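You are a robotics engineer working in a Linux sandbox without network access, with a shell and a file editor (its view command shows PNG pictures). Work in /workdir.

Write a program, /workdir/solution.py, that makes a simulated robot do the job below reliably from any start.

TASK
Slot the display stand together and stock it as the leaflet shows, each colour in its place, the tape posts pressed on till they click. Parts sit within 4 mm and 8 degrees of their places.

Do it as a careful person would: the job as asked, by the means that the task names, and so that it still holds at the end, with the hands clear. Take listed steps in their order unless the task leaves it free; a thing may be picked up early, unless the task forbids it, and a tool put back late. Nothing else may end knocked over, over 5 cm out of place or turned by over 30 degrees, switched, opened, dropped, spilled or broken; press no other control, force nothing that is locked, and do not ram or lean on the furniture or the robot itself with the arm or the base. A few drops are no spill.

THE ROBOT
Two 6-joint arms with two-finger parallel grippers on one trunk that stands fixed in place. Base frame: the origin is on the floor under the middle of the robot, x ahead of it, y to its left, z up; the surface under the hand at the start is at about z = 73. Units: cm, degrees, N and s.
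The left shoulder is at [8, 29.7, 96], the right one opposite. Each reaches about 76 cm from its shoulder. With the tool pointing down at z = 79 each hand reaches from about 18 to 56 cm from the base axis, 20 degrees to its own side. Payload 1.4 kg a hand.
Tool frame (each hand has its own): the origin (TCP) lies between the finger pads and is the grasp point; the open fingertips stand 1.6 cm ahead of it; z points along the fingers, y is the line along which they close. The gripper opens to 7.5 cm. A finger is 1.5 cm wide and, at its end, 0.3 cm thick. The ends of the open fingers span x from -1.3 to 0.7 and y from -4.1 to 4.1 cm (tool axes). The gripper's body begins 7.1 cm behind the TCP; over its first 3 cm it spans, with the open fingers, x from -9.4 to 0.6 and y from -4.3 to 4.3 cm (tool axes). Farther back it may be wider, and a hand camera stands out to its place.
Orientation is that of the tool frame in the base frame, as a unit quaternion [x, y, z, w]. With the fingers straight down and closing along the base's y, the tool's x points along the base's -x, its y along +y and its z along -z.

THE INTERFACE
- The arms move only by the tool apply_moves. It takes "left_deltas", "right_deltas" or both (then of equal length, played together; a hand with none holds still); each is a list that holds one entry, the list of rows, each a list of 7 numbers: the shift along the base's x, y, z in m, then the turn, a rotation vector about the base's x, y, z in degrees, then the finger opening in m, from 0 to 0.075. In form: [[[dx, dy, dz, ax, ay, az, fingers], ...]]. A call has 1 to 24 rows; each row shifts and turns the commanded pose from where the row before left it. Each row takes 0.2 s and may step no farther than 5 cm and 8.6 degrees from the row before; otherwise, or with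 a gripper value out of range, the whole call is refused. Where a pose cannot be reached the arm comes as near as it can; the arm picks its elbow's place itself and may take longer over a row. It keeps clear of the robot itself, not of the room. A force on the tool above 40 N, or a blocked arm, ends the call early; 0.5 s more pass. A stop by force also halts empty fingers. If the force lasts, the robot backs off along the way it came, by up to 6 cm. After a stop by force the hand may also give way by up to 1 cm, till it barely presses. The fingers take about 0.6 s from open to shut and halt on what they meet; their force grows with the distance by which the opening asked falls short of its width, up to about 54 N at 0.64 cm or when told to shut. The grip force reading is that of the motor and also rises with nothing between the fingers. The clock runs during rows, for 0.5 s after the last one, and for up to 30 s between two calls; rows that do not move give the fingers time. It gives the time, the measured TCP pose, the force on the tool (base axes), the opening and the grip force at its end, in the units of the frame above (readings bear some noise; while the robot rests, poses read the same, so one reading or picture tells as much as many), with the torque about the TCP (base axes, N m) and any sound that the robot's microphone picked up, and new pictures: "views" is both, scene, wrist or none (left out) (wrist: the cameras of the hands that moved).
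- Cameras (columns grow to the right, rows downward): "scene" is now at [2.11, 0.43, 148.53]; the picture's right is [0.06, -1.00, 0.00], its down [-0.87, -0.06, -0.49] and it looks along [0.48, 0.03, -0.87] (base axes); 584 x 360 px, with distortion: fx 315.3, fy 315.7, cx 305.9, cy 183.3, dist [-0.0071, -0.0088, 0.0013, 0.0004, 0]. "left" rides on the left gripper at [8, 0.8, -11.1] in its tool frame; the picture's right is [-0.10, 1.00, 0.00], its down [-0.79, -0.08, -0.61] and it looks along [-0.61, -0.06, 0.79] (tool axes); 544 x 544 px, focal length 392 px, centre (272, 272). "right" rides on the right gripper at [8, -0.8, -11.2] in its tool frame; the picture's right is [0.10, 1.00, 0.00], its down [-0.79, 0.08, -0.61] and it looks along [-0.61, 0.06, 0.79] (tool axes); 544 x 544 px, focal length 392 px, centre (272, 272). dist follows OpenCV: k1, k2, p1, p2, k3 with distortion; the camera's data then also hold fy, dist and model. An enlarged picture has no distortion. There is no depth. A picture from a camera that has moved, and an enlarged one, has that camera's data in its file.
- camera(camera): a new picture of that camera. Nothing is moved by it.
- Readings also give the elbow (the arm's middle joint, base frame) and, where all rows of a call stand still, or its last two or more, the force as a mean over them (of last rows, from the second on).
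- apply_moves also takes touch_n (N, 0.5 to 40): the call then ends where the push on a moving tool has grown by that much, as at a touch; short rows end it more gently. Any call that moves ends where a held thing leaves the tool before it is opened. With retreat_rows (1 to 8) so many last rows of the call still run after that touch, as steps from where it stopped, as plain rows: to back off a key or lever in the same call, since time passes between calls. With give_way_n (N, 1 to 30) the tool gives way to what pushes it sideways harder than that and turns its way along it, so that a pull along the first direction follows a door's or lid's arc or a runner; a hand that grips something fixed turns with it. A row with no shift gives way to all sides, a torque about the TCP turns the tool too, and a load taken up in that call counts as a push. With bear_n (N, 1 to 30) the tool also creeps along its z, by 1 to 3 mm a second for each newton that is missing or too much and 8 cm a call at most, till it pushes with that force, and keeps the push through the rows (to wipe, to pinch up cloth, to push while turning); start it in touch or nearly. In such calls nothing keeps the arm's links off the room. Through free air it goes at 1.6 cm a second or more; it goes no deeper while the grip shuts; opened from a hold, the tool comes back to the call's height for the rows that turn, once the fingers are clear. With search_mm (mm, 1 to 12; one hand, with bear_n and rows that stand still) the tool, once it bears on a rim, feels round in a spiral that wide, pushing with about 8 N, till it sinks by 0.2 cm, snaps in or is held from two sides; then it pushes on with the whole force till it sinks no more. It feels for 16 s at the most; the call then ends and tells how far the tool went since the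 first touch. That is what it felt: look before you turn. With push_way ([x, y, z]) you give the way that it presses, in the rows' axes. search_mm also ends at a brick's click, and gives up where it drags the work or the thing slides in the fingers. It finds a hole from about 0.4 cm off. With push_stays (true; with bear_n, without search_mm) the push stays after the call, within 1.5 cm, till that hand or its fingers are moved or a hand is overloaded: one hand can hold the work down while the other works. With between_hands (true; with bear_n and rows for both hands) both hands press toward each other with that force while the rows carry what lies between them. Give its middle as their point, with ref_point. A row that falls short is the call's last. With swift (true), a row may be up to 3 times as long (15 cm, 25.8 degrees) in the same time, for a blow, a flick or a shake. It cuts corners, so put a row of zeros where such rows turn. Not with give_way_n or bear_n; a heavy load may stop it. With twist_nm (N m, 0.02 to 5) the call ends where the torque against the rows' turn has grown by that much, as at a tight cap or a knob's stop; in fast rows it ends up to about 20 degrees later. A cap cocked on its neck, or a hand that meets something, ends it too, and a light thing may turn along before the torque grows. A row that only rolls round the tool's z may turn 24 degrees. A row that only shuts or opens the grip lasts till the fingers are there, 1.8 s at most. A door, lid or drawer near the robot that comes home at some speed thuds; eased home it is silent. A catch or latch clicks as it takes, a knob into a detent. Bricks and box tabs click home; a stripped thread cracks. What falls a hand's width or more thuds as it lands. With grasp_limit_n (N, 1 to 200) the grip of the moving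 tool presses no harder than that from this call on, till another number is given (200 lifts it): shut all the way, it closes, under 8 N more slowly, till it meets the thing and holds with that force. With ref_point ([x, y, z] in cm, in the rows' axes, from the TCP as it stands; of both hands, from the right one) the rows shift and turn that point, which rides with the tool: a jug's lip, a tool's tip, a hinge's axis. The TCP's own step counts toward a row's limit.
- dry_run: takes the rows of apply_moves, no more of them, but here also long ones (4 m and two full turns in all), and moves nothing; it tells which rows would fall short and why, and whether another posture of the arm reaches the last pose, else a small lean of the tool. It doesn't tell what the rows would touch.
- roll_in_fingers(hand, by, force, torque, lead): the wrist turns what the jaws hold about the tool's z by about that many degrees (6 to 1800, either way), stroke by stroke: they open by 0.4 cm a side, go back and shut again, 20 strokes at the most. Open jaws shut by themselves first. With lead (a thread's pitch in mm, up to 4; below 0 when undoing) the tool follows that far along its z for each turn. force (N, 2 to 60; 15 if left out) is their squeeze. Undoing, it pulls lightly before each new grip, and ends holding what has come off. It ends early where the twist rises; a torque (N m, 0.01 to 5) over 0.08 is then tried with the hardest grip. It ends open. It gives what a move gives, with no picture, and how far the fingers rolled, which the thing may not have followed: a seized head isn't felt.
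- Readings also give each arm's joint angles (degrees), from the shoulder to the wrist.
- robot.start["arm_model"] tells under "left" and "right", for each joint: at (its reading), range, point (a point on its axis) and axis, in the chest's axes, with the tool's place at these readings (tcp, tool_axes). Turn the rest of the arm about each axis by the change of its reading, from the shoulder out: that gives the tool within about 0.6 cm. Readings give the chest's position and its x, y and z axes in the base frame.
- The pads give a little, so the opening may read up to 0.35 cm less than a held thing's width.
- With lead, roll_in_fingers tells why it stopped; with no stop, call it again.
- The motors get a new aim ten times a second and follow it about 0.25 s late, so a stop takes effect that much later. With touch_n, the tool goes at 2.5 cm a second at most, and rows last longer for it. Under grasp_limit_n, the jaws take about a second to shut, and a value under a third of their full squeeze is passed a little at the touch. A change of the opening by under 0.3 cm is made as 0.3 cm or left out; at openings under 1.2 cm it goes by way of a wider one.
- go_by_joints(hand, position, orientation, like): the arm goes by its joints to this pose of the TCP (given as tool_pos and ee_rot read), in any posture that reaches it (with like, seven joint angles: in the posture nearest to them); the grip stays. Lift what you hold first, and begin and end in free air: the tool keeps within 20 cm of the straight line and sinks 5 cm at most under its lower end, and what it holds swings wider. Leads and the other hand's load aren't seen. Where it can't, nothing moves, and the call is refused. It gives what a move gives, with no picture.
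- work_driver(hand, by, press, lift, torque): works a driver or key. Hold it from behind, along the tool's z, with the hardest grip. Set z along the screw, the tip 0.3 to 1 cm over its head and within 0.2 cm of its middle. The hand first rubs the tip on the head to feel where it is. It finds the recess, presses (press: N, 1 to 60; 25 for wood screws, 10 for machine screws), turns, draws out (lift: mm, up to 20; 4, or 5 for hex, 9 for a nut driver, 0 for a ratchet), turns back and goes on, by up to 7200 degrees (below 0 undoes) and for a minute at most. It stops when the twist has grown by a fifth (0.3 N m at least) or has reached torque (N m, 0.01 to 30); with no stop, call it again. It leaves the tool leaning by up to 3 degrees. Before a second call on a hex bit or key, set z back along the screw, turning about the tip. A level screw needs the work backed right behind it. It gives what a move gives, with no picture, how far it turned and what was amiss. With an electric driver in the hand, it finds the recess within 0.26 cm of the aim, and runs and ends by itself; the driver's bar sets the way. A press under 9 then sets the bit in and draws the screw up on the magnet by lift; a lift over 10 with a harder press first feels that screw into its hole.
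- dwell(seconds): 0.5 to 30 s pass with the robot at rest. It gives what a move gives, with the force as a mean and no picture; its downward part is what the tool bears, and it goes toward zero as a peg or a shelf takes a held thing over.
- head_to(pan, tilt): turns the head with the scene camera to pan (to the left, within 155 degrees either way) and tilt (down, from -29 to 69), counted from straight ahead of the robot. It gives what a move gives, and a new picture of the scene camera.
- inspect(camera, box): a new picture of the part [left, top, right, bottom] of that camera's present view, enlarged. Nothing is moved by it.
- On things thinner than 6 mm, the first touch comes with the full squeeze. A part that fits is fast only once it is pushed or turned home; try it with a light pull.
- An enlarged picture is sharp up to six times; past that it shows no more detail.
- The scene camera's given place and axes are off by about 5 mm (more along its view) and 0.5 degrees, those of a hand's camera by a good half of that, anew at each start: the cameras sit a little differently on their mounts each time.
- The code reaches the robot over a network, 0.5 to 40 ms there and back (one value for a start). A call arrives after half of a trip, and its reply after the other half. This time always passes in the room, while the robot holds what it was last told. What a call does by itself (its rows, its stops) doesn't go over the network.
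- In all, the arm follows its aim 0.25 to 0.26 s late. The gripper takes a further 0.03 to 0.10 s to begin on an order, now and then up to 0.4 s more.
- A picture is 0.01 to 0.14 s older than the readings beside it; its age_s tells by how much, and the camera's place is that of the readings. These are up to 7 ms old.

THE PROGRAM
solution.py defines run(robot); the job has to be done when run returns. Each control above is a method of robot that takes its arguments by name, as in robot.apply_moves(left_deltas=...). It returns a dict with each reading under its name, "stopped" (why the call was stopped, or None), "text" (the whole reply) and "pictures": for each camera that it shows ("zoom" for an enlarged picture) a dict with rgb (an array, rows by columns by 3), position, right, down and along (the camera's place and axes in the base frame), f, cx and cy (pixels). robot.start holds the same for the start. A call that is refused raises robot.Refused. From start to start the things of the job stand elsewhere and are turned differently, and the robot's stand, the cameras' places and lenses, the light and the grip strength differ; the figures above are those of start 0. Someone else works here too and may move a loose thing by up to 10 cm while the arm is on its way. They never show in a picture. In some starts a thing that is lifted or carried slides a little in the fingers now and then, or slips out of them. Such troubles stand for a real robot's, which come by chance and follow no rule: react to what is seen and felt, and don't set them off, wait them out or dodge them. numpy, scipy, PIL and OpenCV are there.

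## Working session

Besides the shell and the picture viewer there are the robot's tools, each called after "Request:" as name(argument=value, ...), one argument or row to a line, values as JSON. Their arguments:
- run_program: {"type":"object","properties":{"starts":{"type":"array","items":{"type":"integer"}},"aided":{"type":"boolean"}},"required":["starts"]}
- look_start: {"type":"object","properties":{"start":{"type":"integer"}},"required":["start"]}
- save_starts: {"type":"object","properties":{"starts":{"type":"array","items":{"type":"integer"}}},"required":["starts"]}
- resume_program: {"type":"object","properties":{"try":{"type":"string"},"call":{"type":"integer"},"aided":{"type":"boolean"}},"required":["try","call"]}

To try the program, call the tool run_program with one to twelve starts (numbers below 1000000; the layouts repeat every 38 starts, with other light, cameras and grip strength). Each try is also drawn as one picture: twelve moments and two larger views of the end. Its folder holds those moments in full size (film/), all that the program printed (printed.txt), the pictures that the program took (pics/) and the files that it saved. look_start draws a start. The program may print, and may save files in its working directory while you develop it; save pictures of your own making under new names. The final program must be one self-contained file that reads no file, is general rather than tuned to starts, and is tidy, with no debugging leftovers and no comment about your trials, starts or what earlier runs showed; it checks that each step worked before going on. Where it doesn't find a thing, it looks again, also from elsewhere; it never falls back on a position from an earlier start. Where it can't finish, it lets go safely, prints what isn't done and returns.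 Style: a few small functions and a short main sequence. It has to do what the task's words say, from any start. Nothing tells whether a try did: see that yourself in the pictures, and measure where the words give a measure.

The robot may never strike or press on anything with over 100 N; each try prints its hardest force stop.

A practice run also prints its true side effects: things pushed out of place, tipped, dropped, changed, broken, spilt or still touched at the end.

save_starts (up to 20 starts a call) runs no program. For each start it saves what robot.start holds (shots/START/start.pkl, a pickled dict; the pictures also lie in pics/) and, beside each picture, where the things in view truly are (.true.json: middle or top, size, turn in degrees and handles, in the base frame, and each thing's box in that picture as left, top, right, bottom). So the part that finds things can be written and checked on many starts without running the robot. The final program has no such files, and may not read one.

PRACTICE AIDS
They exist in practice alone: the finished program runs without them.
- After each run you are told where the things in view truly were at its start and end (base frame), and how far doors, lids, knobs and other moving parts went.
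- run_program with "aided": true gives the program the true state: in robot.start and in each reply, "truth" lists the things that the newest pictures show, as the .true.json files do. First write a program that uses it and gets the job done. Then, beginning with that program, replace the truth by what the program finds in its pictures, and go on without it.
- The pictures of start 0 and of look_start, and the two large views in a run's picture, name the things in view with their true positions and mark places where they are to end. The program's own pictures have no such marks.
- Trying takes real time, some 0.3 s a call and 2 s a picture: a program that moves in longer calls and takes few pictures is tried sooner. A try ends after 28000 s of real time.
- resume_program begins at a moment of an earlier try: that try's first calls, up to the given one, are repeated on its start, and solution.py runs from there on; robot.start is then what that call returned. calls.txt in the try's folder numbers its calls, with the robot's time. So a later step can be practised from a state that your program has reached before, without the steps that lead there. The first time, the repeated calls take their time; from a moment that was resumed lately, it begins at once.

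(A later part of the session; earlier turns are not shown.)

View /workdir/runs/004_start0/film.png

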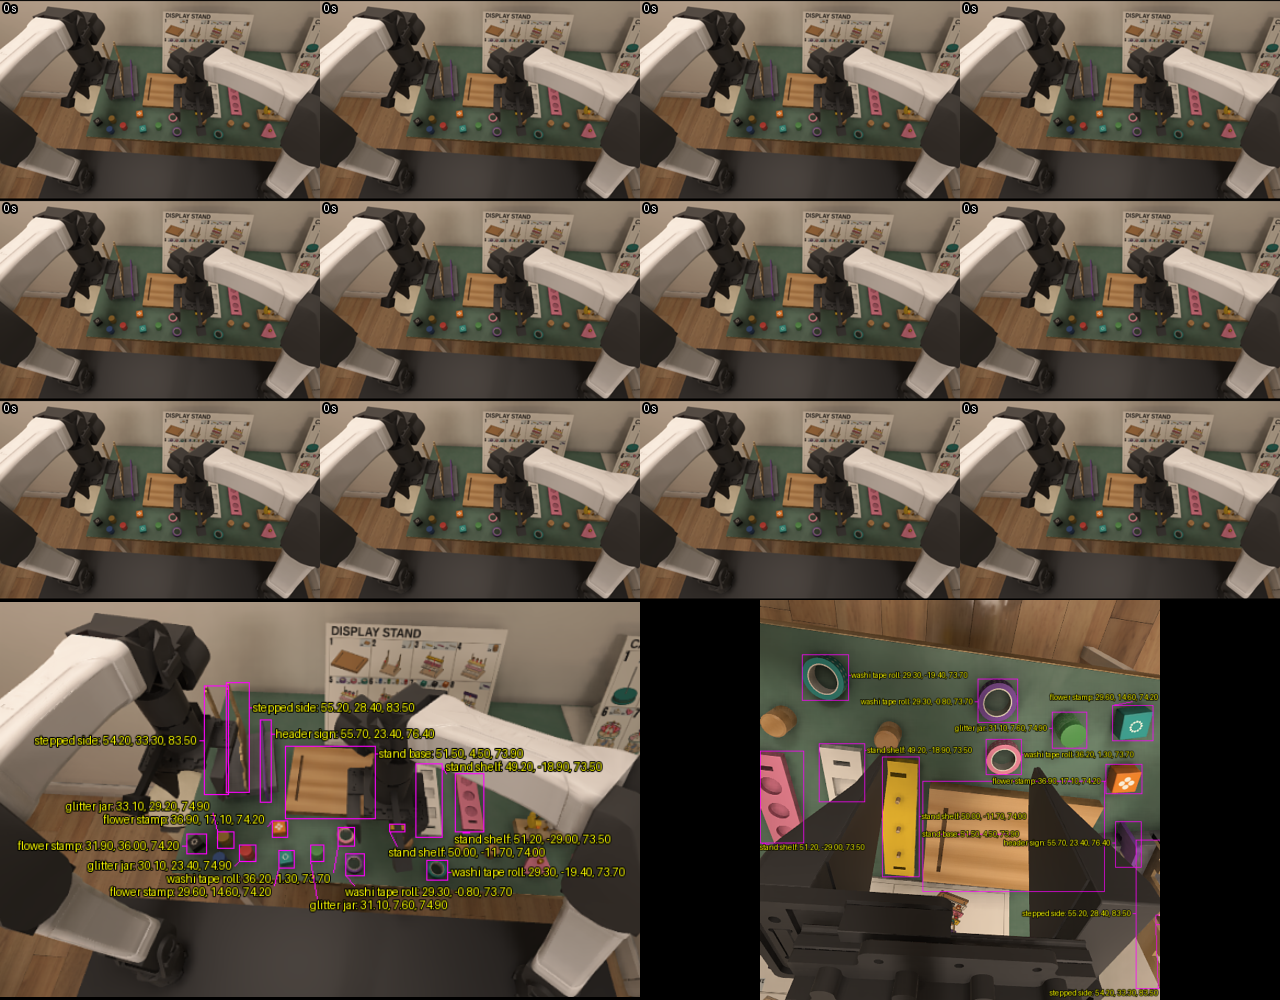

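```bash
cd /workdir; cat > kin.py <<'E'
import numpy as np
from scipy.spatial.transform import Rotation as Rot
np.set_printoptions(precision=2,suppress=True,linewidth=160)
SIDE={'left':1,'right':-1}
LO=np.array([-148,-88,2,-88,2,-118.]);HI=np.array([173,118,175,88,178,118.])
def rot(ax,deg): return Rot.from_rotvec(np.array(ax,float)*np.radians(deg)).as_matrix()
X,Y,Z=np.eye(3)
def fk(hand,q,links=False):
    s=SIDE[hand]
    R=rot(Z,-s*q[0]);p=np.array([6,30.*s,96])+R@[2,0,0];L=[p]
    R=R@rot(Y,q[1]);p=p+R@[0,0,26.4];L.append(p)
    R=R@rot(Y,q[2]);p=p+R@[-6,0,24.5];L.append(p)
    R=R@rot(Y,q[3]);p=p+R@[0,0,7.4];L.append(p)
    R=R@rot(X,-s*q[4])@rot(Y,q[5])@np.array([[1,0,0],[0,0,-s],[0,s,0.]])
    p=p+R@[4.4,0,16.63]
    return (p,R,L) if links else (p,R)
def ik(hand,p,R):
    s=SIDE[hand]
    w=np.array(p,float)-R@[4.4,0,16.63]-[6,30*s,96]
    yaw=np.degrees(np.arctan2(w[1],w[0]));r=np.hypot(w[0],w[1])-2
    M=rot(Z,-yaw)@R@np.array([[1,0,0],[0,0,-s],[0,s,0.]]).T
    # M=Ry(a)Rx(-s q6)Ry(q7)
    q6=np.degrees(np.arccos(np.clip(M[1,1],-1,1)))
    a=np.degrees(np.arctan2(-s*M[0,1],-s*M[2,1]))%360
    q7=np.degrees(np.arctan2(-s*M[1,0],s*M[1,2]))
    u=r-7.4*np.sin(np.radians(a));v=w[2]-7.4*np.cos(np.radians(a))
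    l1,l2=26.4,np.hypot(6,24.5);d=np.hypot(u,v)
    c=(d*d-l1*l1-l2*l2)/(2*l1*l2)
    if abs(c)>1: return None
    e=np.arccos(c)
    q2=np.degrees(np.arctan2(u,v)-np.arctan2(l2*np.sin(e),l1+l2*np.cos(e)))
    q4=np.degrees(e+np.arctan2(6,24.5))
    return np.array([-s*yaw,q2,q4,a-q2-q4,q6,q7])
def margin(hand,p,R):
    q=ik(hand,p,R)
    if q is None: return -99
    return min((q-LO).min(),(HI-q).min(),q[2]-14)
DOWN=np.diag([-1.,1,-1])
if __name__=='__main__':
    import pickle
    for i in (0,9,24):
        s=pickle.load(open(f'shots/{i}/start.pkl','rb'))
        for h in SIDE:
            q=np.delete(s['arm_model'][h]['at'],2);p,R=fk(h,q)
            print(q,p-s[h+'_tool_pos'],ik(h,s[h+'_tool_pos'],Rot.from_quat(s[h+'_ee_rot']).as_matrix()))
E
python3 kin.py
cat > solution.py <<'E'
import numpy as np, pickle, sys
sys.path.insert(0,'/workdir')
from PIL import Image
from scipy.spatial.transform import Rotation as Rot
def rot(ax,deg): return Rot.from_rotvec(np.array(ax,float)*np.radians(deg)).as_matrix()
DOWN=np.diag([-1.,1,-1])
def run(robot):
    import os; print(os.getcwd(), os.listdir('.'))
    r=robot.start
    for h,s in (('left',1),('right',-1)):
        R=rot([0,0,1],s*70)@DOWN
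        r=robot.go_by_joints(hand=h,position=[14,s*52,100],orientation=Rot.from_matrix(R).as_quat())
        print(r['text'])
    r=robot.head_to(pan=0,tilt=50)
    print(r['text'])
    for i,b in enumerate([[300,55,400,115],[380,55,480,115],[300,105,400,165],[380,105,480,165],[280,50,490,180],[180,130,380,260],[330,160,530,300],[180,210,380,330]]):
        r=robot.inspect(camera='scene',box=b)
        print(r['text'],{a:(b if a!='rgb' else b.shape) for a,b in r['pictures']['zoom'].items()})
E
```

```text
[ 8.65  3.71 93.86 82.13 90.32  8.25] [-0.01 -0.01 -0.02] [ 8.68  3.75 93.77 82.19 90.39  8.23]
[45.32 19.15 89.57 71.16 90.88 44.56] [ 0.   -0.    0.01] [45.3  19.12 89.63 71.09 90.81 44.5 ]
[41.97 12.19 85.49 81.8  89.26 41.06] [-0.02 -0.01  0.02] [41.92 12.2  85.52 81.76 89.24 41.  ]
[-33.8    5.17  92.91  82.07  90.58 -32.86] [ 0.01  0.02 -0.02] [-33.9    5.13  92.9   82.07  90.48 -32.98]
[-34.14  23.65  82.78  72.59  90.52 -33.49] [-0.03  0.01  0.  ] [-34.07  23.72  82.7   72.63  90.6  -33.38]
[31.39 15.91 87.41 76.87 89.31 30.5 ] [-0.   -0.01 -0.01] [31.43 15.9  87.39 76.86 89.37 30.51]
```

Request:
run_program(
  starts=[0],
)

```text
start 0: the program ran to its end; ended at 5 s after 11 calls; force stops 0; side effects: none; picture: runs/005_start0/film.png
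truly, at the start (base frame, cm): stand base middle [51.5, 4.5, 73.9], turned -90.0 degrees; stepped side middle [54.2, 33.3, 83.5], turned -78.0 degrees; stepped side middle [55.2, 28.4, 83.5], turned -78.0 degrees; header sign middle [55.7, 23.4, 76.4], turned 12.0 degrees; stand shelf middle [49.2, -18.9, 73.5], turned 0.0 degrees; stand shelf middle [51.2, -29.0, 73.5], turned 0.0 degrees; stand shelf middle [50.0, -11.7, 74.0], turned 0.0 degrees; washi tape roll middle [29.3, -19.4, 73.7], turned 96.0 degrees; flower stamp middle [36.9, 17.1, 74.2], turned -78.0 degrees; washi tape roll middle [36.2, 1.3, 73.7], turned -30.0 degrees; flower stamp middle [31.9, 36.0, 74.2], turned -134.0 degrees; washi tape roll middle [29.3, -0.8, 73.7], turned 86.0 degrees; flower stamp middle [29.6, 14.6, 74.2], turned 106.0 degrees; glitter jar middle [30.1, 23.4, 74.9], turned 114.0 degrees; glitter jar middle [33.1, 29.2, 74.9], turned -94.0 degrees; glitter jar middle [31.1, 7.6, 74.9], turned 176.0 degrees
truly, at the end (base frame, cm): stand base middle [51.5, 4.5, 73.9], turned -90.0 degrees; stepped side middle [54.2, 33.3, 83.5], turned -78.0 degrees; stepped side middle [55.2, 28.4, 83.5], turned -78.0 degrees; header sign middle [55.7, 23.4, 76.4], turned 12.0 degrees; stand shelf middle [49.2, -18.9, 73.5], turned 0.0 degrees; stand shelf middle [51.2, -29.0, 73.5], turned 0.0 degrees; stand shelf middle [50.0, -11.7, 74.0], turned 0.0 degrees; washi tape roll middle [29.3, -19.4, 73.7], turned 96.0 degrees; flower stamp middle [36.9, 17.1, 74.2], turned -78.0 degrees; washi tape roll middle [36.2, 1.3, 73.7], turned -30.0 degrees; flower stamp middle [31.9, 36.0, 74.2], turned -134.0 degrees; washi tape roll middle [29.3, -0.8, 73.7], turned 86.0 degrees; flower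 stamp middle [29.6, 14.6, 74.2], turned 106.0 degrees; glitter jar middle [30.1, 23.4, 74.9], turned 114.0 degrees; glitter jar middle [33.1, 29.2, 74.9], turned -94.0 degrees; glitter jar middle [31.1, 7.6, 74.9], turned 176.0 degrees
000e-04, -6.413e-01]), 'along': array([ 6.413e-01, -4.000e-04, -7.673e-01]), 'f': 1835.5, 'cx': 34.3, 'cy': 752.9, 'age_s': 0.125, 'rgb': (359, 584, 3)}
5.79 times; it has an f, cx and cy of its own {'position': array([ 3.3200e+00, -1.0000e-02,  1.4992e+02]), 'right': array([-7.e-04, -1.e+00,  0.e+00]), 'down': array([-7.673e-01,  5.000e-04, -6.413e-01]), 'along': array([ 6.413e-01, -5.000e-04, -7.673e-01]), 'f': 1826.0, 'cx': -429.9, 'cy': 751.2, 'age_s': 0.122, 'rgb': (359, 584, 3)}
5.83 times; it has an f, cx and cy of its own {'position': array([ 3.3200e+00, -1.0000e-02,  1.4992e+02]), 'right': array([-7.e-04, -1.e+00,  0.e+00]), 'down': array([-7.673e-01,  5.000e-04, -6.413e-01]), 'along': array([ 6.413e-01, -5.000e-04, -7.673e-01]), 'f': 1838.7, 'cx': 34.4, 'cy': 461.5, 'age_s': 0.109, 'rgb': (359, 584, 3)}
5.80 times; it has an f, cx and cy of its own {'position': array([ 3.3200e+00, -1.0000e-02,  1.4992e+02]), 'right': array([-7.e-04, -1.e+00,  0.e+00]), 'down': array([-7.673e-01,  5.000e-04, -6.413e-01]), 'along': array([ 6.413e-01, -5.000e-04, -7.673e-01]), 'f': 1829.2, 'cx': -430.2, 'cy': 460.8, 'age_s': 0.105, 'rgb': (359, 584, 3)}
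2.74 times; it has an f, cx and cy of its own {'position': array([ 3.3200e+00, -1.0000e-02,  1.4992e+02]), 'right': array([-7.e-04, -1.e+00,  0.e+00]), 'down': array([-7.673e-01,  5.000e-04, -6.413e-01]), 'along': array([ 6.413e-01, -5.000e-04, -7.673e-01]), 'f': 865.3, 'cx': 73.3, 'cy': 368.4, 'age_s': 0.102, 'rgb': (359, 584, 3)}
2.76 times; it has an f, cx and cy of its own {'position': array([ 3.3200e+00, -1.0000e-02,  1.4992e+02]), 'right': array([-7.e-04, -1.e+00,  0.e+00]), 'down': array([-7.673e-01,  5.000e-04, -6.413e-01]), 'along': array([ 6.413e-01, -5.000e-04, -7.673e-01]), 'f': 871.1, 'cx': 363.9, 'cy': 147.5, 'age_s': 0.122, 'rgb': (359, 584, 3)}
2.55 times; it has an f, cx and cy of its own {'position': array([ 3.3200e+00, -1.0000e-02,  1.4992e+02]), 'right': array([-7.e-04, -1.e+00,  0.e+00]), 'down': array([-7.673e-01,  6.000e-04, -6.413e-01]), 'along': array([ 6.413e-01, -5.000e-04, -7.673e-01]), 'f': 805.4, 'cx': -26.9, 'cy': 60.1, 'age_s': 0.119, 'rgb': (359, 584, 3)}
2.91 times; it has an f, cx and cy of its own {'position': array([ 3.3200e+00, -1.0000e-02,  1.4992e+02]), 'right': array([-7.e-04, -1.e+00,  0.e+00]), 'down': array([-7.673e-01,  6.000e-04, -6.413e-01]), 'along': array([ 6.413e-01, -5.000e-04, -7.673e-01]), 'f': 918.5, 'cx': 367.9, 'cy': -73.0, 'age_s': 0.096, 'rgb': (359, 584, 3)}
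```

```bash
cd /workdir; head -c 2200 runs/005_start0/printed.txt; ls runs/005_start0/pics; cat runs/005_start0/calls.txt | cut -c1-200; cat > mont.py <<'E'
import sys
from PIL import Image
def mont(files,out,cols=2,scale=1):
    ims=[Image.open(f).convert('RGB') if isinstance(f,str) else Image.fromarray(f) for f in files]
    ims=[i.resize((int(i.width*scale),int(i.height*scale)),Image.LANCZOS) for i in ims]
    w=max(i.width for i in ims);h=max(i.height for i in ims)
    M=Image.new('RGB',(w*cols,h*((len(ims)+cols-1)//cols)))
    for k,i in enumerate(ims): M.paste(i,(k%cols*w,k//cols*h))
    M.save(out)
if __name__=='__main__':
    mont(sys.argv[4:],sys.argv[1],int(sys.argv[2]),float(sys.argv[3]))
E
python3 mont.py /tmp/m.png 2 1.3 $(ls runs/005_start0/pics/*zoom.png | head -4); python3 mont.py /tmp/m2.png 2 1.3 $(ls runs/005_start0/pics/*zoom.png | tail -4)
```

```text
/workdir/runs/005_start0 ['.link', 'solution.py', 'printed.txt', 'pics']
clock: 1.6
left_tool_pos: [13.97, 52.27, 99.8]
left_ee_rot: [-0.579, 0.815, 0.003, -0.009]
left_wrist_force: [2.9, 4.6, 2.9]
left_moment: [-0.02, 0.07, 0.03]
left_grip_width: 7.5
left_finger_force: 0.0
left_joint angles: [-69.8, 2.6, 0.0, 98.0, 80.2, 90.9, 0.9]
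left_elbow: [7.11, 33.0, 122.39]
right_tool_pos: [26.97, -4.73, 94.67]
right_ee_rot: [-0.007, 1.0, -0.004, 0.006]
right_wrist_force: [-0.3, 0.2, -0.1]
right_moment: [0.0, 0.01, 0.02]
right_grip_width: 7.5
right_finger_force: 0.0
right_joint angles: [45.4, 19.1, 0.0, 89.6, 71.1, 90.9, 44.6]
right_elbow: [13.5, -22.4, 120.89]
chest position: [0.0, 0.0, 96.01]
chest axes: [[1.0, 0.0001, 0.0], [-0.0001, 1.0, 0.0], [0.0, 0.0, 1.0]]
head pan, tilt: [3.7, 61.0]
clock: 3.7
left_tool_pos: [13.96, 52.25, 99.82]
left_ee_rot: [-0.577, 0.817, 0.001, -0.008]
left_wrist_force: [2.8, 5.1, 2.5]
left_moment: [0.03, 0.06, 0.04]
left_grip_width: 7.5
left_finger_force: 0.0
left_joint angles: [-70.0, 2.5, 0.0, 98.0, 80.2, 90.6, 0.5]
left_elbow: [7.11, 33.0, 122.39]
right_tool_pos: [14.03, -52.71, 99.9]
right_ee_rot: [0.582, 0.813, -0.01, -0.001]
right_wrist_force: [2.3, -4.2, 1.6]
right_moment: [-0.11, 0.05, -0.07]
right_grip_width: 7.5
right_finger_force: 0.1
right_joint angles: [-70.0, 2.4, 0.0, 97.7, 79.4, 91.0, 1.1]
right_elbow: [7.09, -32.89, 122.4]
chest position: [0.0, 0.0, 96.01]
chest axes: [[1.0, -0.0001, 0.0], [0.0001, 1.0, 0.0], [0.0, 0.0, 1.0]]
head pan, tilt: [3.7, 61.0]
clock: 4.8
left_tool_pos: [13.96, 52.25, 99.82]
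left_ee_rot: [-0.577, 0.817, 0.001, -0.008]
left_wrist_force: [2.1, 4.9, 2.5]
left_moment: [0.0, 0.06, 0.11]
left_grip_width: 7.5
left_finger_force: 0.0
left_joint angles: [-70.0, 2.5, 0.0, 98.0, 80.2, 90.6, 0.5]
left_elbow: [7.11, 33.0, 122.39]
right_tool_pos: [14.04, -52.64, 99.9]
right_ee_rot: [0.577, 0.817, -0.007, -0.002]
right_wrist_force: [2.1, -3.6, 1.8]
right_moment: [-0.08, 0.04, -0.05]
right_grip_width: 7.5
right_finger_force: 0.1
right_joint angles: [-70.1, 2.4, 0.0, 97.7, 79.5, 90.7, 0.4]
right_elbow: [7.09, -32.89, 122.4]
chest position: [0.0, 0.0, 96.01]
chest axes: [[1.0, 0.0, 0.0], [0.0, 1.0, 0.0], [0.0, 0.0, 1000_left.json
000_left.png
000_right.json
000_right.png
000_scene.json
000_scene.png
003_scene.json
003_scene.png
004_zoom.json
004_zoom.png
005_zoom.json
005_zoom.png
006_zoom.json
006_zoom.png
007_zoom.json
007_zoom.png
008_zoom.json
008_zoom.png
009_zoom.json
009_zoom.png
010_zoom.json
010_zoom.png
011_zoom.json
011_zoom.png
1 1.6 s go_by_joints
2 3.7 s go_by_joints
3 4.8 s head_to
4 4.8 s inspect
5 4.9 s inspect
6 4.9 s inspect
7 4.9 s inspect
8 5.0 s inspect
9 5.0 s inspect
10 5.0 s inspect
11 5.0 s inspect
```

View /tmp/m.png

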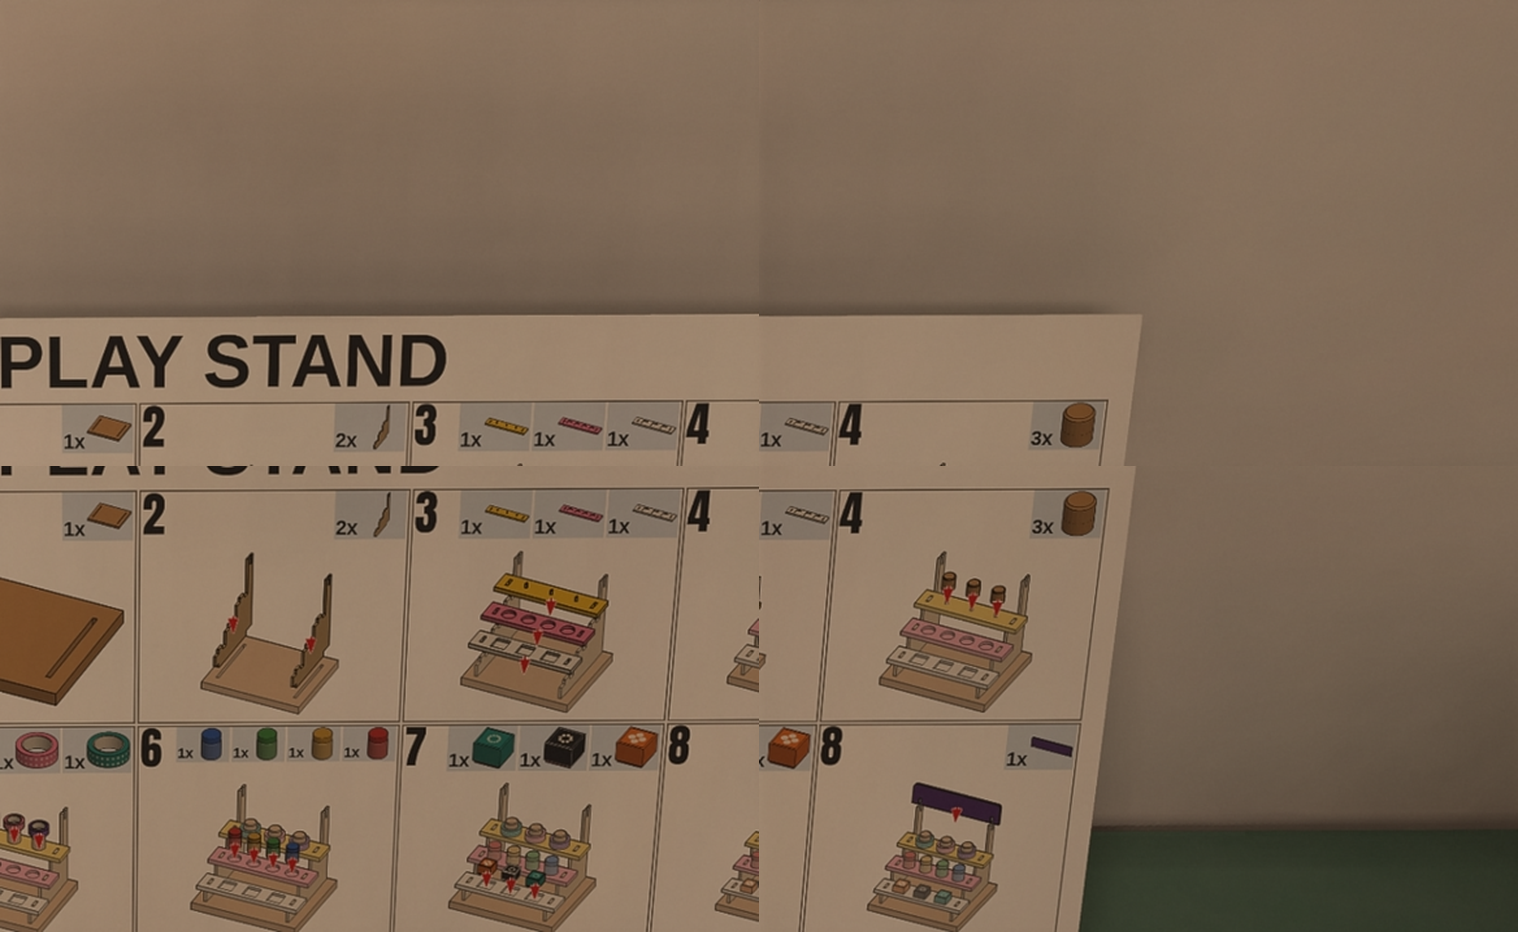

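View /tmp/m2.png

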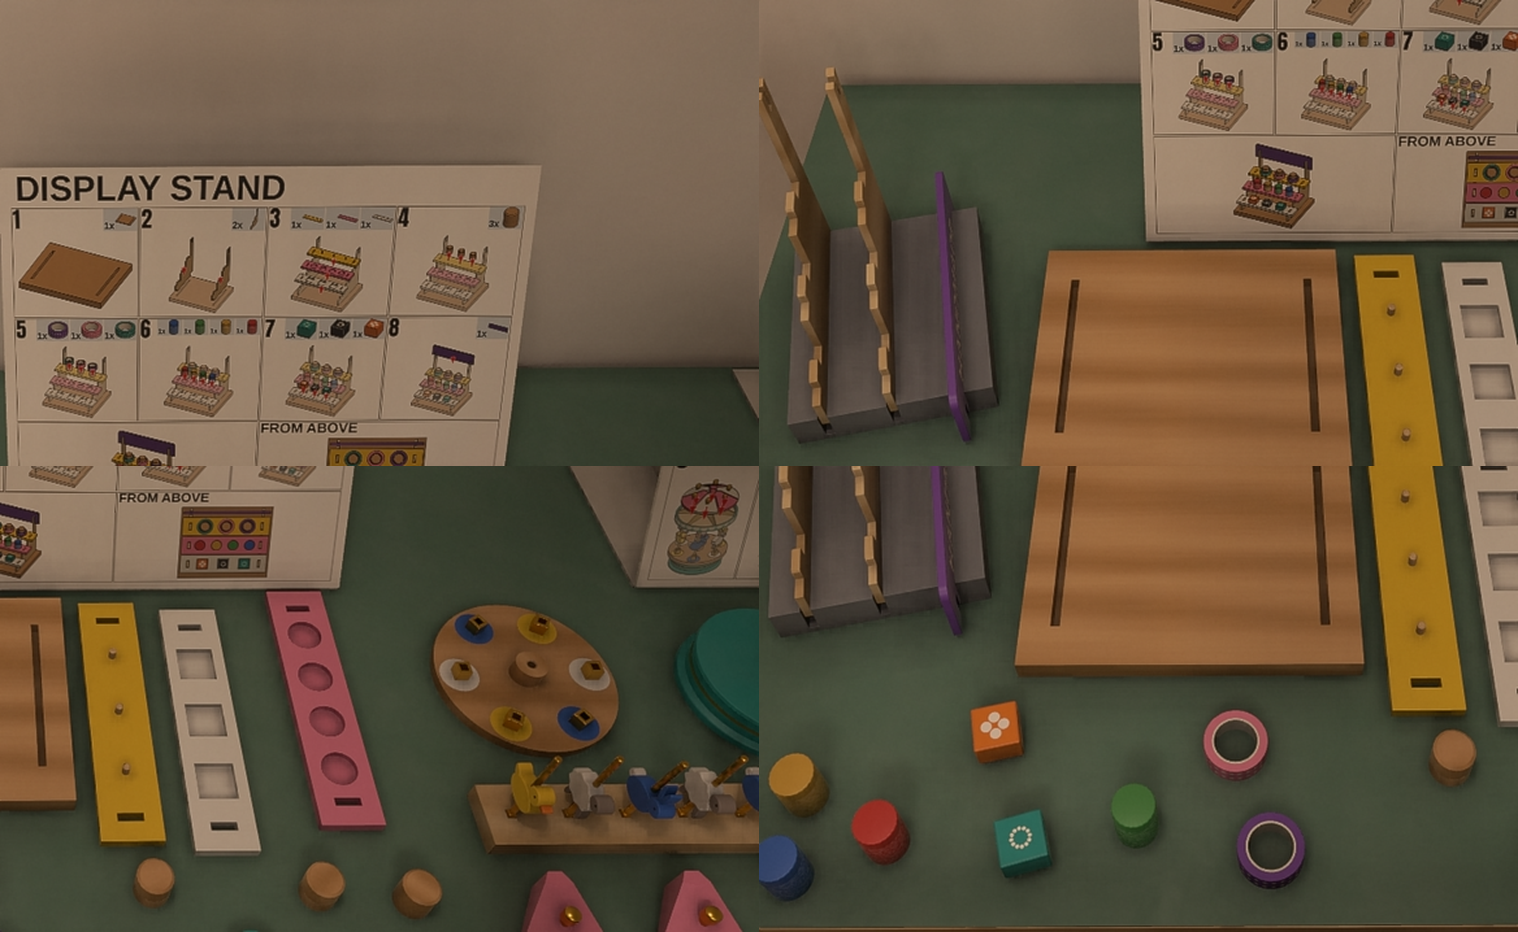

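```bash
cd /workdir; cat > solution.py <<'E'
import numpy as np, pickle, sys
from PIL import Image
from scipy.spatial.transform import Rotation as Rot
def rot(ax,deg): return Rot.from_rotvec(np.array(ax,float)*np.radians(deg)).as_matrix()
DOWN=np.diag([-1.,1,-1])
def proj(c,p):
    d=np.array(p)-c['position'];z=d@c['along']
    return np.array([c['cx']+c['f']*(d@c['right'])/z,c['cy']+c['f']*(d@c['down'])/z])
def run(robot):
    r=robot.start
    base=[t for t in r['truth'] if t['name']=='stand base'][0]['centre'] if isinstance(r['truth'],list) else None
    for h,s in (('left',1),('right',-1)):
        R=rot([0,0,1],s*70)@DOWN
        r=robot.go_by_joints(hand=h,position=[14,s*52,100],orientation=Rot.from_matrix(R).as_quat())
    r=robot.head_to(pan=0,tilt=52)
    c=r['pictures']['scene']
    pickle.dump(r['truth'],open('truth.pkl','wb'))
    r=robot.inspect(camera='scene',box=[146,70,438,250])
    r=robot.inspect(camera='scene',box=[0,100,292,280])
    r=robot.inspect(camera='scene',box=[292,100,584,280])
    u=proj(c,np.array(base)+[15,-23,3])
    r=robot.inspect(camera='scene',box=[int(u[0]-48),int(u[1]-35),int(u[0]+49),int(u[1]+25)])
E
```

```text
(no output)
```

Request:
run_program(
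  starts=[1,2,21,29,38,34],
  aided=true,
)

```text
start 1: the program ran to its end; ended at 5 s after 7 calls; force stops 0; side effects: none; picture: runs/006_start1/film.png
truly, at the start (base frame, cm): stand base middle [55.6, -5.3, 73.9], turned -90.0 degrees; stepped side middle [65.2, 22.9, 83.5], turned -85.0 degrees; stepped side middle [65.6, 17.9, 83.5], turned -85.0 degrees; header sign middle [65.5, 12.9, 76.4], turned 5.0 degrees; stand shelf middle [54.6, -32.3, 73.5], turned 0.0 degrees; stand shelf middle [50.4, -41.0, 73.5], turned 4.0 degrees; stand shelf middle [55.9, -22.3, 74.0], turned 0.0 degrees; washi tape roll middle [38.2, -21.7, 73.7], turned -176.0 degrees; flower stamp middle [40.2, 5.0, 74.2], turned -65.0 degrees; washi tape roll middle [41.0, -15.5, 73.7], turned -91.0 degrees; flower stamp middle [48.6, 10.8, 74.2], turned 95.0 degrees; washi tape roll middle [32.9, -43.4, 73.7], turned -168.0 degrees; flower stamp middle [40.7, 10.3, 74.2], turned -77.0 degrees; glitter jar middle [46.2, 16.2, 74.9], turned 23.0 degrees; glitter jar middle [40.9, -8.2, 74.9], turned 82.0 degrees; glitter jar middle [35.5, 13.1, 74.9], turned -120.0 degrees
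truly, at the end (base frame, cm): stand base middle [55.6, -5.3, 73.9], turned -90.0 degrees; stepped side middle [65.2, 22.9, 83.5], turned -85.0 degrees; stepped side middle [65.6, 17.9, 83.5], turned -85.0 degrees; header sign middle [65.5, 12.9, 76.4], turned 5.0 degrees; stand shelf middle [54.6, -32.3, 73.5], turned 0.0 degrees; stand shelf middle [50.4, -41.0, 73.5], turned 4.0 degrees; stand shelf middle [55.9, -22.3, 74.0], turned 0.0 degrees; washi tape roll middle [38.2, -21.7, 73.7], turned -176.0 degrees; flower stamp middle [40.2, 5.0, 74.2], turned -65.0 degrees; washi tape roll middle [41.0, -15.5, 73.7], turned -91.0 degrees; flower stamp middle [48.6, 10.8, 74.2], turned 95.0 degrees; washi tape roll middle [32.9, -43.4, 73.7], turned -168.0 degrees; flower stamp middle [40.7, 10.3, 74.2], turned -77.0 degrees; glitter jar middle [46.2, 16.2, 74.9], turned 23.0 degrees; glitter jar middle [40.9, -8.2, 74.9], turned 82.0 degrees; glitter jar middle [35.5, 13.1, 74.9], turned -120.0 degrees

start 2: the program ran to its end; ended at 5 s after 7 calls; force stops 0; side effects: none; picture: runs/006_start2/film.png
truly, at the start (base frame, cm): stand base middle [56.0, -4.9, 73.9], turned -92.0 degrees; stepped side middle [58.6, 25.0, 83.5], turned -94.0 degrees; stepped side middle [58.2, 20.0, 83.5], turned -94.0 degrees; header sign middle [57.3, 15.0, 76.4], turned -4.0 degrees; stand shelf middle [56.2, -31.0, 73.5], turned 0.0 degrees; stand shelf middle [56.0, -39.9, 73.5], turned 6.0 degrees; stand shelf middle [56.1, -23.3, 74.0], turned -1.0 degrees; washi tape roll middle [36.1, -40.2, 73.7], turned -138.0 degrees; flower stamp middle [41.9, -6.4, 74.2], turned -140.0 degrees; washi tape roll middle [33.3, -32.7, 73.7], turned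 147.0 degrees; flower stamp middle [41.9, 28.7, 74.2], turned -83.0 degrees; washi tape roll middle [33.7, -15.9, 73.7], turned 138.0 degrees; flower stamp middle [35.5, -7.5, 74.2], turned 176.0 degrees; glitter jar middle [41.4, 12.1, 74.9], turned 27.0 degrees; glitter jar middle [34.8, 19.4, 74.9], turned 18.0 degrees; glitter jar middle [41.7, 22.3, 74.9], turned -140.0 degrees
truly, at the end (base frame, cm): stand base middle [56.0, -4.9, 73.9], turned -92.0 degrees; stepped side middle [58.6, 25.0, 83.5], turned -94.0 degrees; stepped side middle [58.2, 20.0, 83.5], turned -94.0 degrees; header sign middle [57.3, 15.0, 76.4], turned -4.0 degrees; stand shelf middle [56.2, -31.0, 73.5], turned 0.0 degrees; stand shelf middle [56.0, -39.9, 73.5], turned 6.0 degrees; stand shelf middle [56.1, -23.3, 74.0], turned -1.0 degrees; washi tape roll middle [36.1, -40.2, 73.7], turned -138.0 degrees; flower stamp middle [41.9, -6.4, 74.2], turned -140.0 degrees; washi tape roll middle [33.3, -32.7, 73.7], turned 147.0 degrees; flower stamp middle [41.9, 28.7, 74.2], turned -83.0 degrees; washi tape roll middle [33.7, -15.9, 73.7], turned 138.0 degrees; flower stamp middle [35.5, -7.5, 74.2], turned 176.0 degrees; glitter jar middle [41.4, 12.1, 74.9], turned 27.0 degrees; glitter jar middle [34.8, 19.4, 74.9], turned 18.0 degrees; glitter jar middle [41.7, 22.3, 74.9], turned -140.0 degrees

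start 21: the program ran to its end; ended at 5 s after 7 calls; force stops 0; side effects: none; picture: runs/006_start21/film.png
truly, at the start (base frame, cm): stand base middle [44.0, 3.2, 73.9], turned -89.0 degrees; stepped side middle [44.1, 35.9, 83.5], turned -87.0 degrees; stepped side middle [44.4, 30.9, 83.5], turned -87.0 degrees; header sign middle [44.1, 25.9, 76.4], turned 3.0 degrees; stand shelf middle [43.5, -20.5, 73.5], turned -1.0 degrees; stand shelf middle [46.2, -29.0, 73.5], turned 0.0 degrees; stand shelf middle [46.2, -13.0, 74.0], turned 0.0 degrees; washi tape roll middle [30.6, -32.9, 73.7], turned 178.0 degrees; flower stamp middle [25.6, 21.2, 74.2], turned -51.0 degrees; washi tape roll middle [25.2, -21.2, 73.7], turned -166.0 degrees; flower stamp middle [31.0, 36.8, 74.2], turned -75.0 degrees; washi tape roll middle [26.6, 4.4, 73.7], turned 125.0 degrees; flower stamp middle [24.5, 31.2, 74.2], turned -172.0 degrees; glitter jar middle [59.2, 12.3, 74.9], turned 173.0 degrees; glitter jar middle [36.6, 19.4, 74.9], turned 166.0 degrees; glitter jar middle [23.2, 39.0, 74.9], turned 132.0 degrees
truly, at the end (base frame, cm): stand base middle [44.0, 3.2, 73.9], turned -89.0 degrees; stepped side middle [44.1, 35.9, 83.5], turned -87.0 degrees; stepped side middle [44.4, 30.9, 83.5], turned -87.0 degrees; header sign middle [44.1, 25.9, 76.4], turned 3.0 degrees; stand shelf middle [43.5, -20.5, 73.5], turned -1.0 degrees; stand shelf middle [46.2, -29.0, 73.5], turned 0.0 degrees; stand shelf middle [46.2, -13.0, 74.0], turned 0.0 degrees; washi tape roll middle [30.6, -32.9, 73.7], turned 178.0 degrees; flower stamp middle [25.6, 21.2, 74.2], turned -51.0 degrees; washi tape roll middle [25.2, -21.2, 73.7], turned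 -166.0 degrees; flower stamp middle [31.0, 36.8, 74.2], turned -75.0 degrees; washi tape roll middle [26.6, 4.4, 73.7], turned 125.0 degrees; flower stamp middle [24.5, 31.2, 74.2], turned -172.0 degrees; glitter jar middle [59.2, 12.3, 74.9], turned 173.0 degrees; glitter jar middle [36.6, 19.4, 74.9], turned 166.0 degrees; glitter jar middle [23.2, 39.0, 74.9], turned 132.0 degrees

start 29: the program ran to its end; ended at 5 s after 7 calls; force stops 0; side effects: none; picture: runs/006_start29/film.png
truly, at the start (base frame, cm): stand base middle [66.5, 4.5, 73.9], turned -90.0 degrees; stepped side middle [72.6, 33.5, 83.5], turned -84.0 degrees; stepped side middle [73.1, 28.5, 83.5], turned -84.0 degrees; header sign middle [73.0, 23.5, 76.4], turned 6.0 degrees; stand shelf middle [65.2, -21.2, 73.5], turned 3.0 degrees; stand shelf middle [66.2, -29.0, 73.5], turned 0.0 degrees; stand shelf middle [66.2, -13.0, 74.0], turned 0.0 degrees; washi tape roll middle [43.1, -23.3, 73.7], turned -155.0 degrees; flower stamp middle [48.7, 13.8, 74.2], turned 16.0 degrees; washi tape roll middle [43.3, -31.6, 73.7], turned 135.0 degrees; flower stamp middle [58.0, 29.8, 74.2], turned -157.0 degrees; washi tape roll middle [41.8, 11.3, 73.7], turned -40.0 degrees; flower stamp middle [46.2, 33.8, 74.2], turned -54.0 degrees; glitter jar middle [49.0, 21.0, 74.9], turned 132.0 degrees; glitter jar middle [49.7, 27.4, 74.9], turned 164.0 degrees; glitter jar middle [45.3, -10.6, 74.9], turned 144.0 degrees
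truly, at the end (base frame, cm): stand base middle [66.5, 4.5, 73.9], turned -90.0 degrees; stepped side middle [72.6, 33.5, 83.5], turned -84.0 degrees; stepped side middle [73.1, 28.5, 83.5], turned -84.0 degrees; header sign middle [73.0, 23.5, 76.4], turned 6.0 degrees; stand shelf middle [65.2, -21.2, 73.5], turned 3.0 degrees; stand shelf middle [66.2, -29.0, 73.5], turned 0.0 degrees; stand shelf middle [66.2, -13.0, 74.0], turned 0.0 degrees; washi tape roll middle [43.1, -23.3, 73.7], turned -155.0 degrees; flower stamp middle [48.7, 13.8, 74.2], turned 16.0 degrees; washi tape roll middle [43.3, -31.6, 73.7], turned 135.0 degrees; flower stamp middle [58.0, 29.8, 74.2], turned -157.0 degrees; washi tape roll middle [41.8, 11.3, 73.7], turned -40.0 degrees; flower stamp middle [46.2, 33.8, 74.2], turned -54.0 degrees; glitter jar middle [49.0, 21.0, 74.9], turned 132.0 degrees; glitter jar middle [49.7, 27.4, 74.9], turned 164.0 degrees; glitter jar middle [45.3, -10.6, 74.9], turned 144.0 degrees

start 38: the program ran to its end; ended at 5 s after 7 calls; force stops 0; side effects: none; picture: runs/006_start38/film.png
truly, at the start (base frame, cm): stand base middle [51.5, 4.5, 73.9], turned -90.0 degrees; stepped side middle [54.2, 33.3, 83.5], turned -78.0 degrees; stepped side middle [55.2, 28.4, 83.5], turned -78.0 degrees; header sign middle [55.7, 23.4, 76.4], turned 12.0 degrees; stand shelf middle [49.2, -18.9, 73.5], turned 0.0 degrees; stand shelf middle [51.2, -29.0, 73.5], turned 0.0 degrees; stand shelf middle [50.0, -11.7, 74.0], turned 0.0 degrees; washi tape roll middle [29.3, -19.4, 73.7], turned 96.0 degrees; flower stamp middle [36.9, 17.1, 74.2], turned -78.0 degrees; washi tape roll middle [36.2, 1.3, 73.7], turned -30.0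 degrees; flower stamp middle [31.9, 36.0, 74.2], turned -134.0 degrees; washi tape roll middle [29.3, -0.8, 73.7], turned 86.0 degrees; flower stamp middle [29.6, 14.6, 74.2], turned 106.0 degrees; glitter jar middle [30.1, 23.4, 74.9], turned 114.0 degrees; glitter jar middle [33.1, 29.2, 74.9], turned -94.0 degrees; glitter jar middle [31.1, 7.6, 74.9], turned 176.0 degrees
truly, at the end (base frame, cm): stand base middle [51.5, 4.5, 73.9], turned -90.0 degrees; stepped side middle [54.2, 33.3, 83.5], turned -78.0 degrees; stepped side middle [55.2, 28.4, 83.5], turned -78.0 degrees; header sign middle [55.7, 23.4, 76.4], turned 12.0 degrees; stand shelf middle [49.2, -18.9, 73.5], turned 0.0 degrees; stand shelf middle [51.2, -29.0, 73.5], turned 0.0 degrees; stand shelf middle [50.0, -11.7, 74.0], turned 0.0 degrees; washi tape roll middle [29.3, -19.4, 73.7], turned 96.0 degrees; flower stamp middle [36.9, 17.1, 74.2], turned -78.0 degrees; washi tape roll middle [36.2, 1.3, 73.7], turned -30.0 degrees; flower stamp middle [31.9, 36.0, 74.2], turned -134.0 degrees; washi tape roll middle [29.3, -0.8, 73.7], turned 86.0 degrees; flower stamp middle [29.6, 14.6, 74.2], turned 106.0 degrees; glitter jar middle [30.1, 23.4, 74.9], turned 114.0 degrees; glitter jar middle [33.1, 29.2, 74.9], turned -94.0 degrees; glitter jar middle [31.1, 7.6, 74.9], turned 176.0 degrees

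start 34: the program ran to its end; ended at 5 s after 7 calls; force stops 0; side effects: none; picture: runs/006_start34/film.png
truly, at the start (base frame, cm): stand base middle [61.5, -0.5, 73.9], turned -90.0 degrees; stepped side middle [71.8, 26.6, 83.5], turned -92.0 degrees; stepped side middle [71.6, 21.6, 83.5], turned -92.0 degrees; header sign middle [70.8, 16.6, 76.4], turned -2.0 degrees; stand shelf middle [60.2, -26.7, 73.5], turned -1.0 degrees; stand shelf middle [60.8, -37.5, 73.5], turned 10.0 degrees; stand shelf middle [61.0, -17.4, 74.0], turned 3.0 degrees; washi tape roll middle [40.6, -22.5, 73.7], turned -54.0 degrees; flower stamp middle [47.3, -9.1, 74.2], turned 155.0 degrees; washi tape roll middle [40.5, -33.2, 73.7], turned 16.0 degrees; washi tape roll middle [39.0, -14.7, 73.7], turned 0.0 degrees; flower stamp middle [46.6, 29.9, 74.2], turned -17.0 degrees; glitter jar middle [51.1, 22.9, 74.9], turned 31.0 degrees; glitter jar middle [44.7, 18.9, 74.9], turned 66.0 degrees; glitter jar middle [40.2, -5.5, 74.9], turned 177.0 degrees; glitter jar middle [39.5, 13.3, 74.9], turned 156.0 degrees
truly, at the end (base frame, cm): stand base middle [61.5, -0.5, 73.9], turned -90.0 degrees; stepped side middle [71.8, 26.6, 83.5], turned -92.0 degrees; stepped side middle [71.6, 21.6, 83.5], turned -92.0 degrees; header sign middle [70.8, 16.6, 76.4], turned -2.0 degrees; stand shelf middle [60.2, -26.7, 73.5], turned -1.0 degrees; stand shelf middle [60.8, -37.5, 73.5], turned 10.0 degrees; stand shelf middle [61.0, -17.4, 74.0], turned 3.0 degrees; washi tape roll middle [40.6, -22.5, 73.7], turned -54.0 degrees; flower stamp middle [47.3, -9.1, 74.2], turned 155.0 degrees; washi tape roll middle [40.5, -33.2, 73.7], turned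 16.0 degrees; flower stamp middle [54.3, 31.2, 74.2], turned 120.0 degrees; washi tape roll middle [39.0, -14.7, 73.7], turned 0.0 degrees; flower stamp middle [46.6, 29.9, 74.2], turned -17.0 degrees; glitter jar middle [51.1, 22.9, 74.9], turned 31.0 degrees; glitter jar middle [44.7, 18.9, 74.9], turned 66.0 degrees; glitter jar middle [40.2, -5.5, 74.9], turned 177.0 degrees
```

```bash
cd /workdir; python3 mont.py /tmp/m.png 3 1.0 runs/006_start{1,2,21,29,38,34}/pics/007_zoom.png;  python3 mont.py /tmp/m2.png 3 1.0 runs/006_start{1,2,21,29,38,34}/pics/003_scene.png
```

```text
(no output)
```

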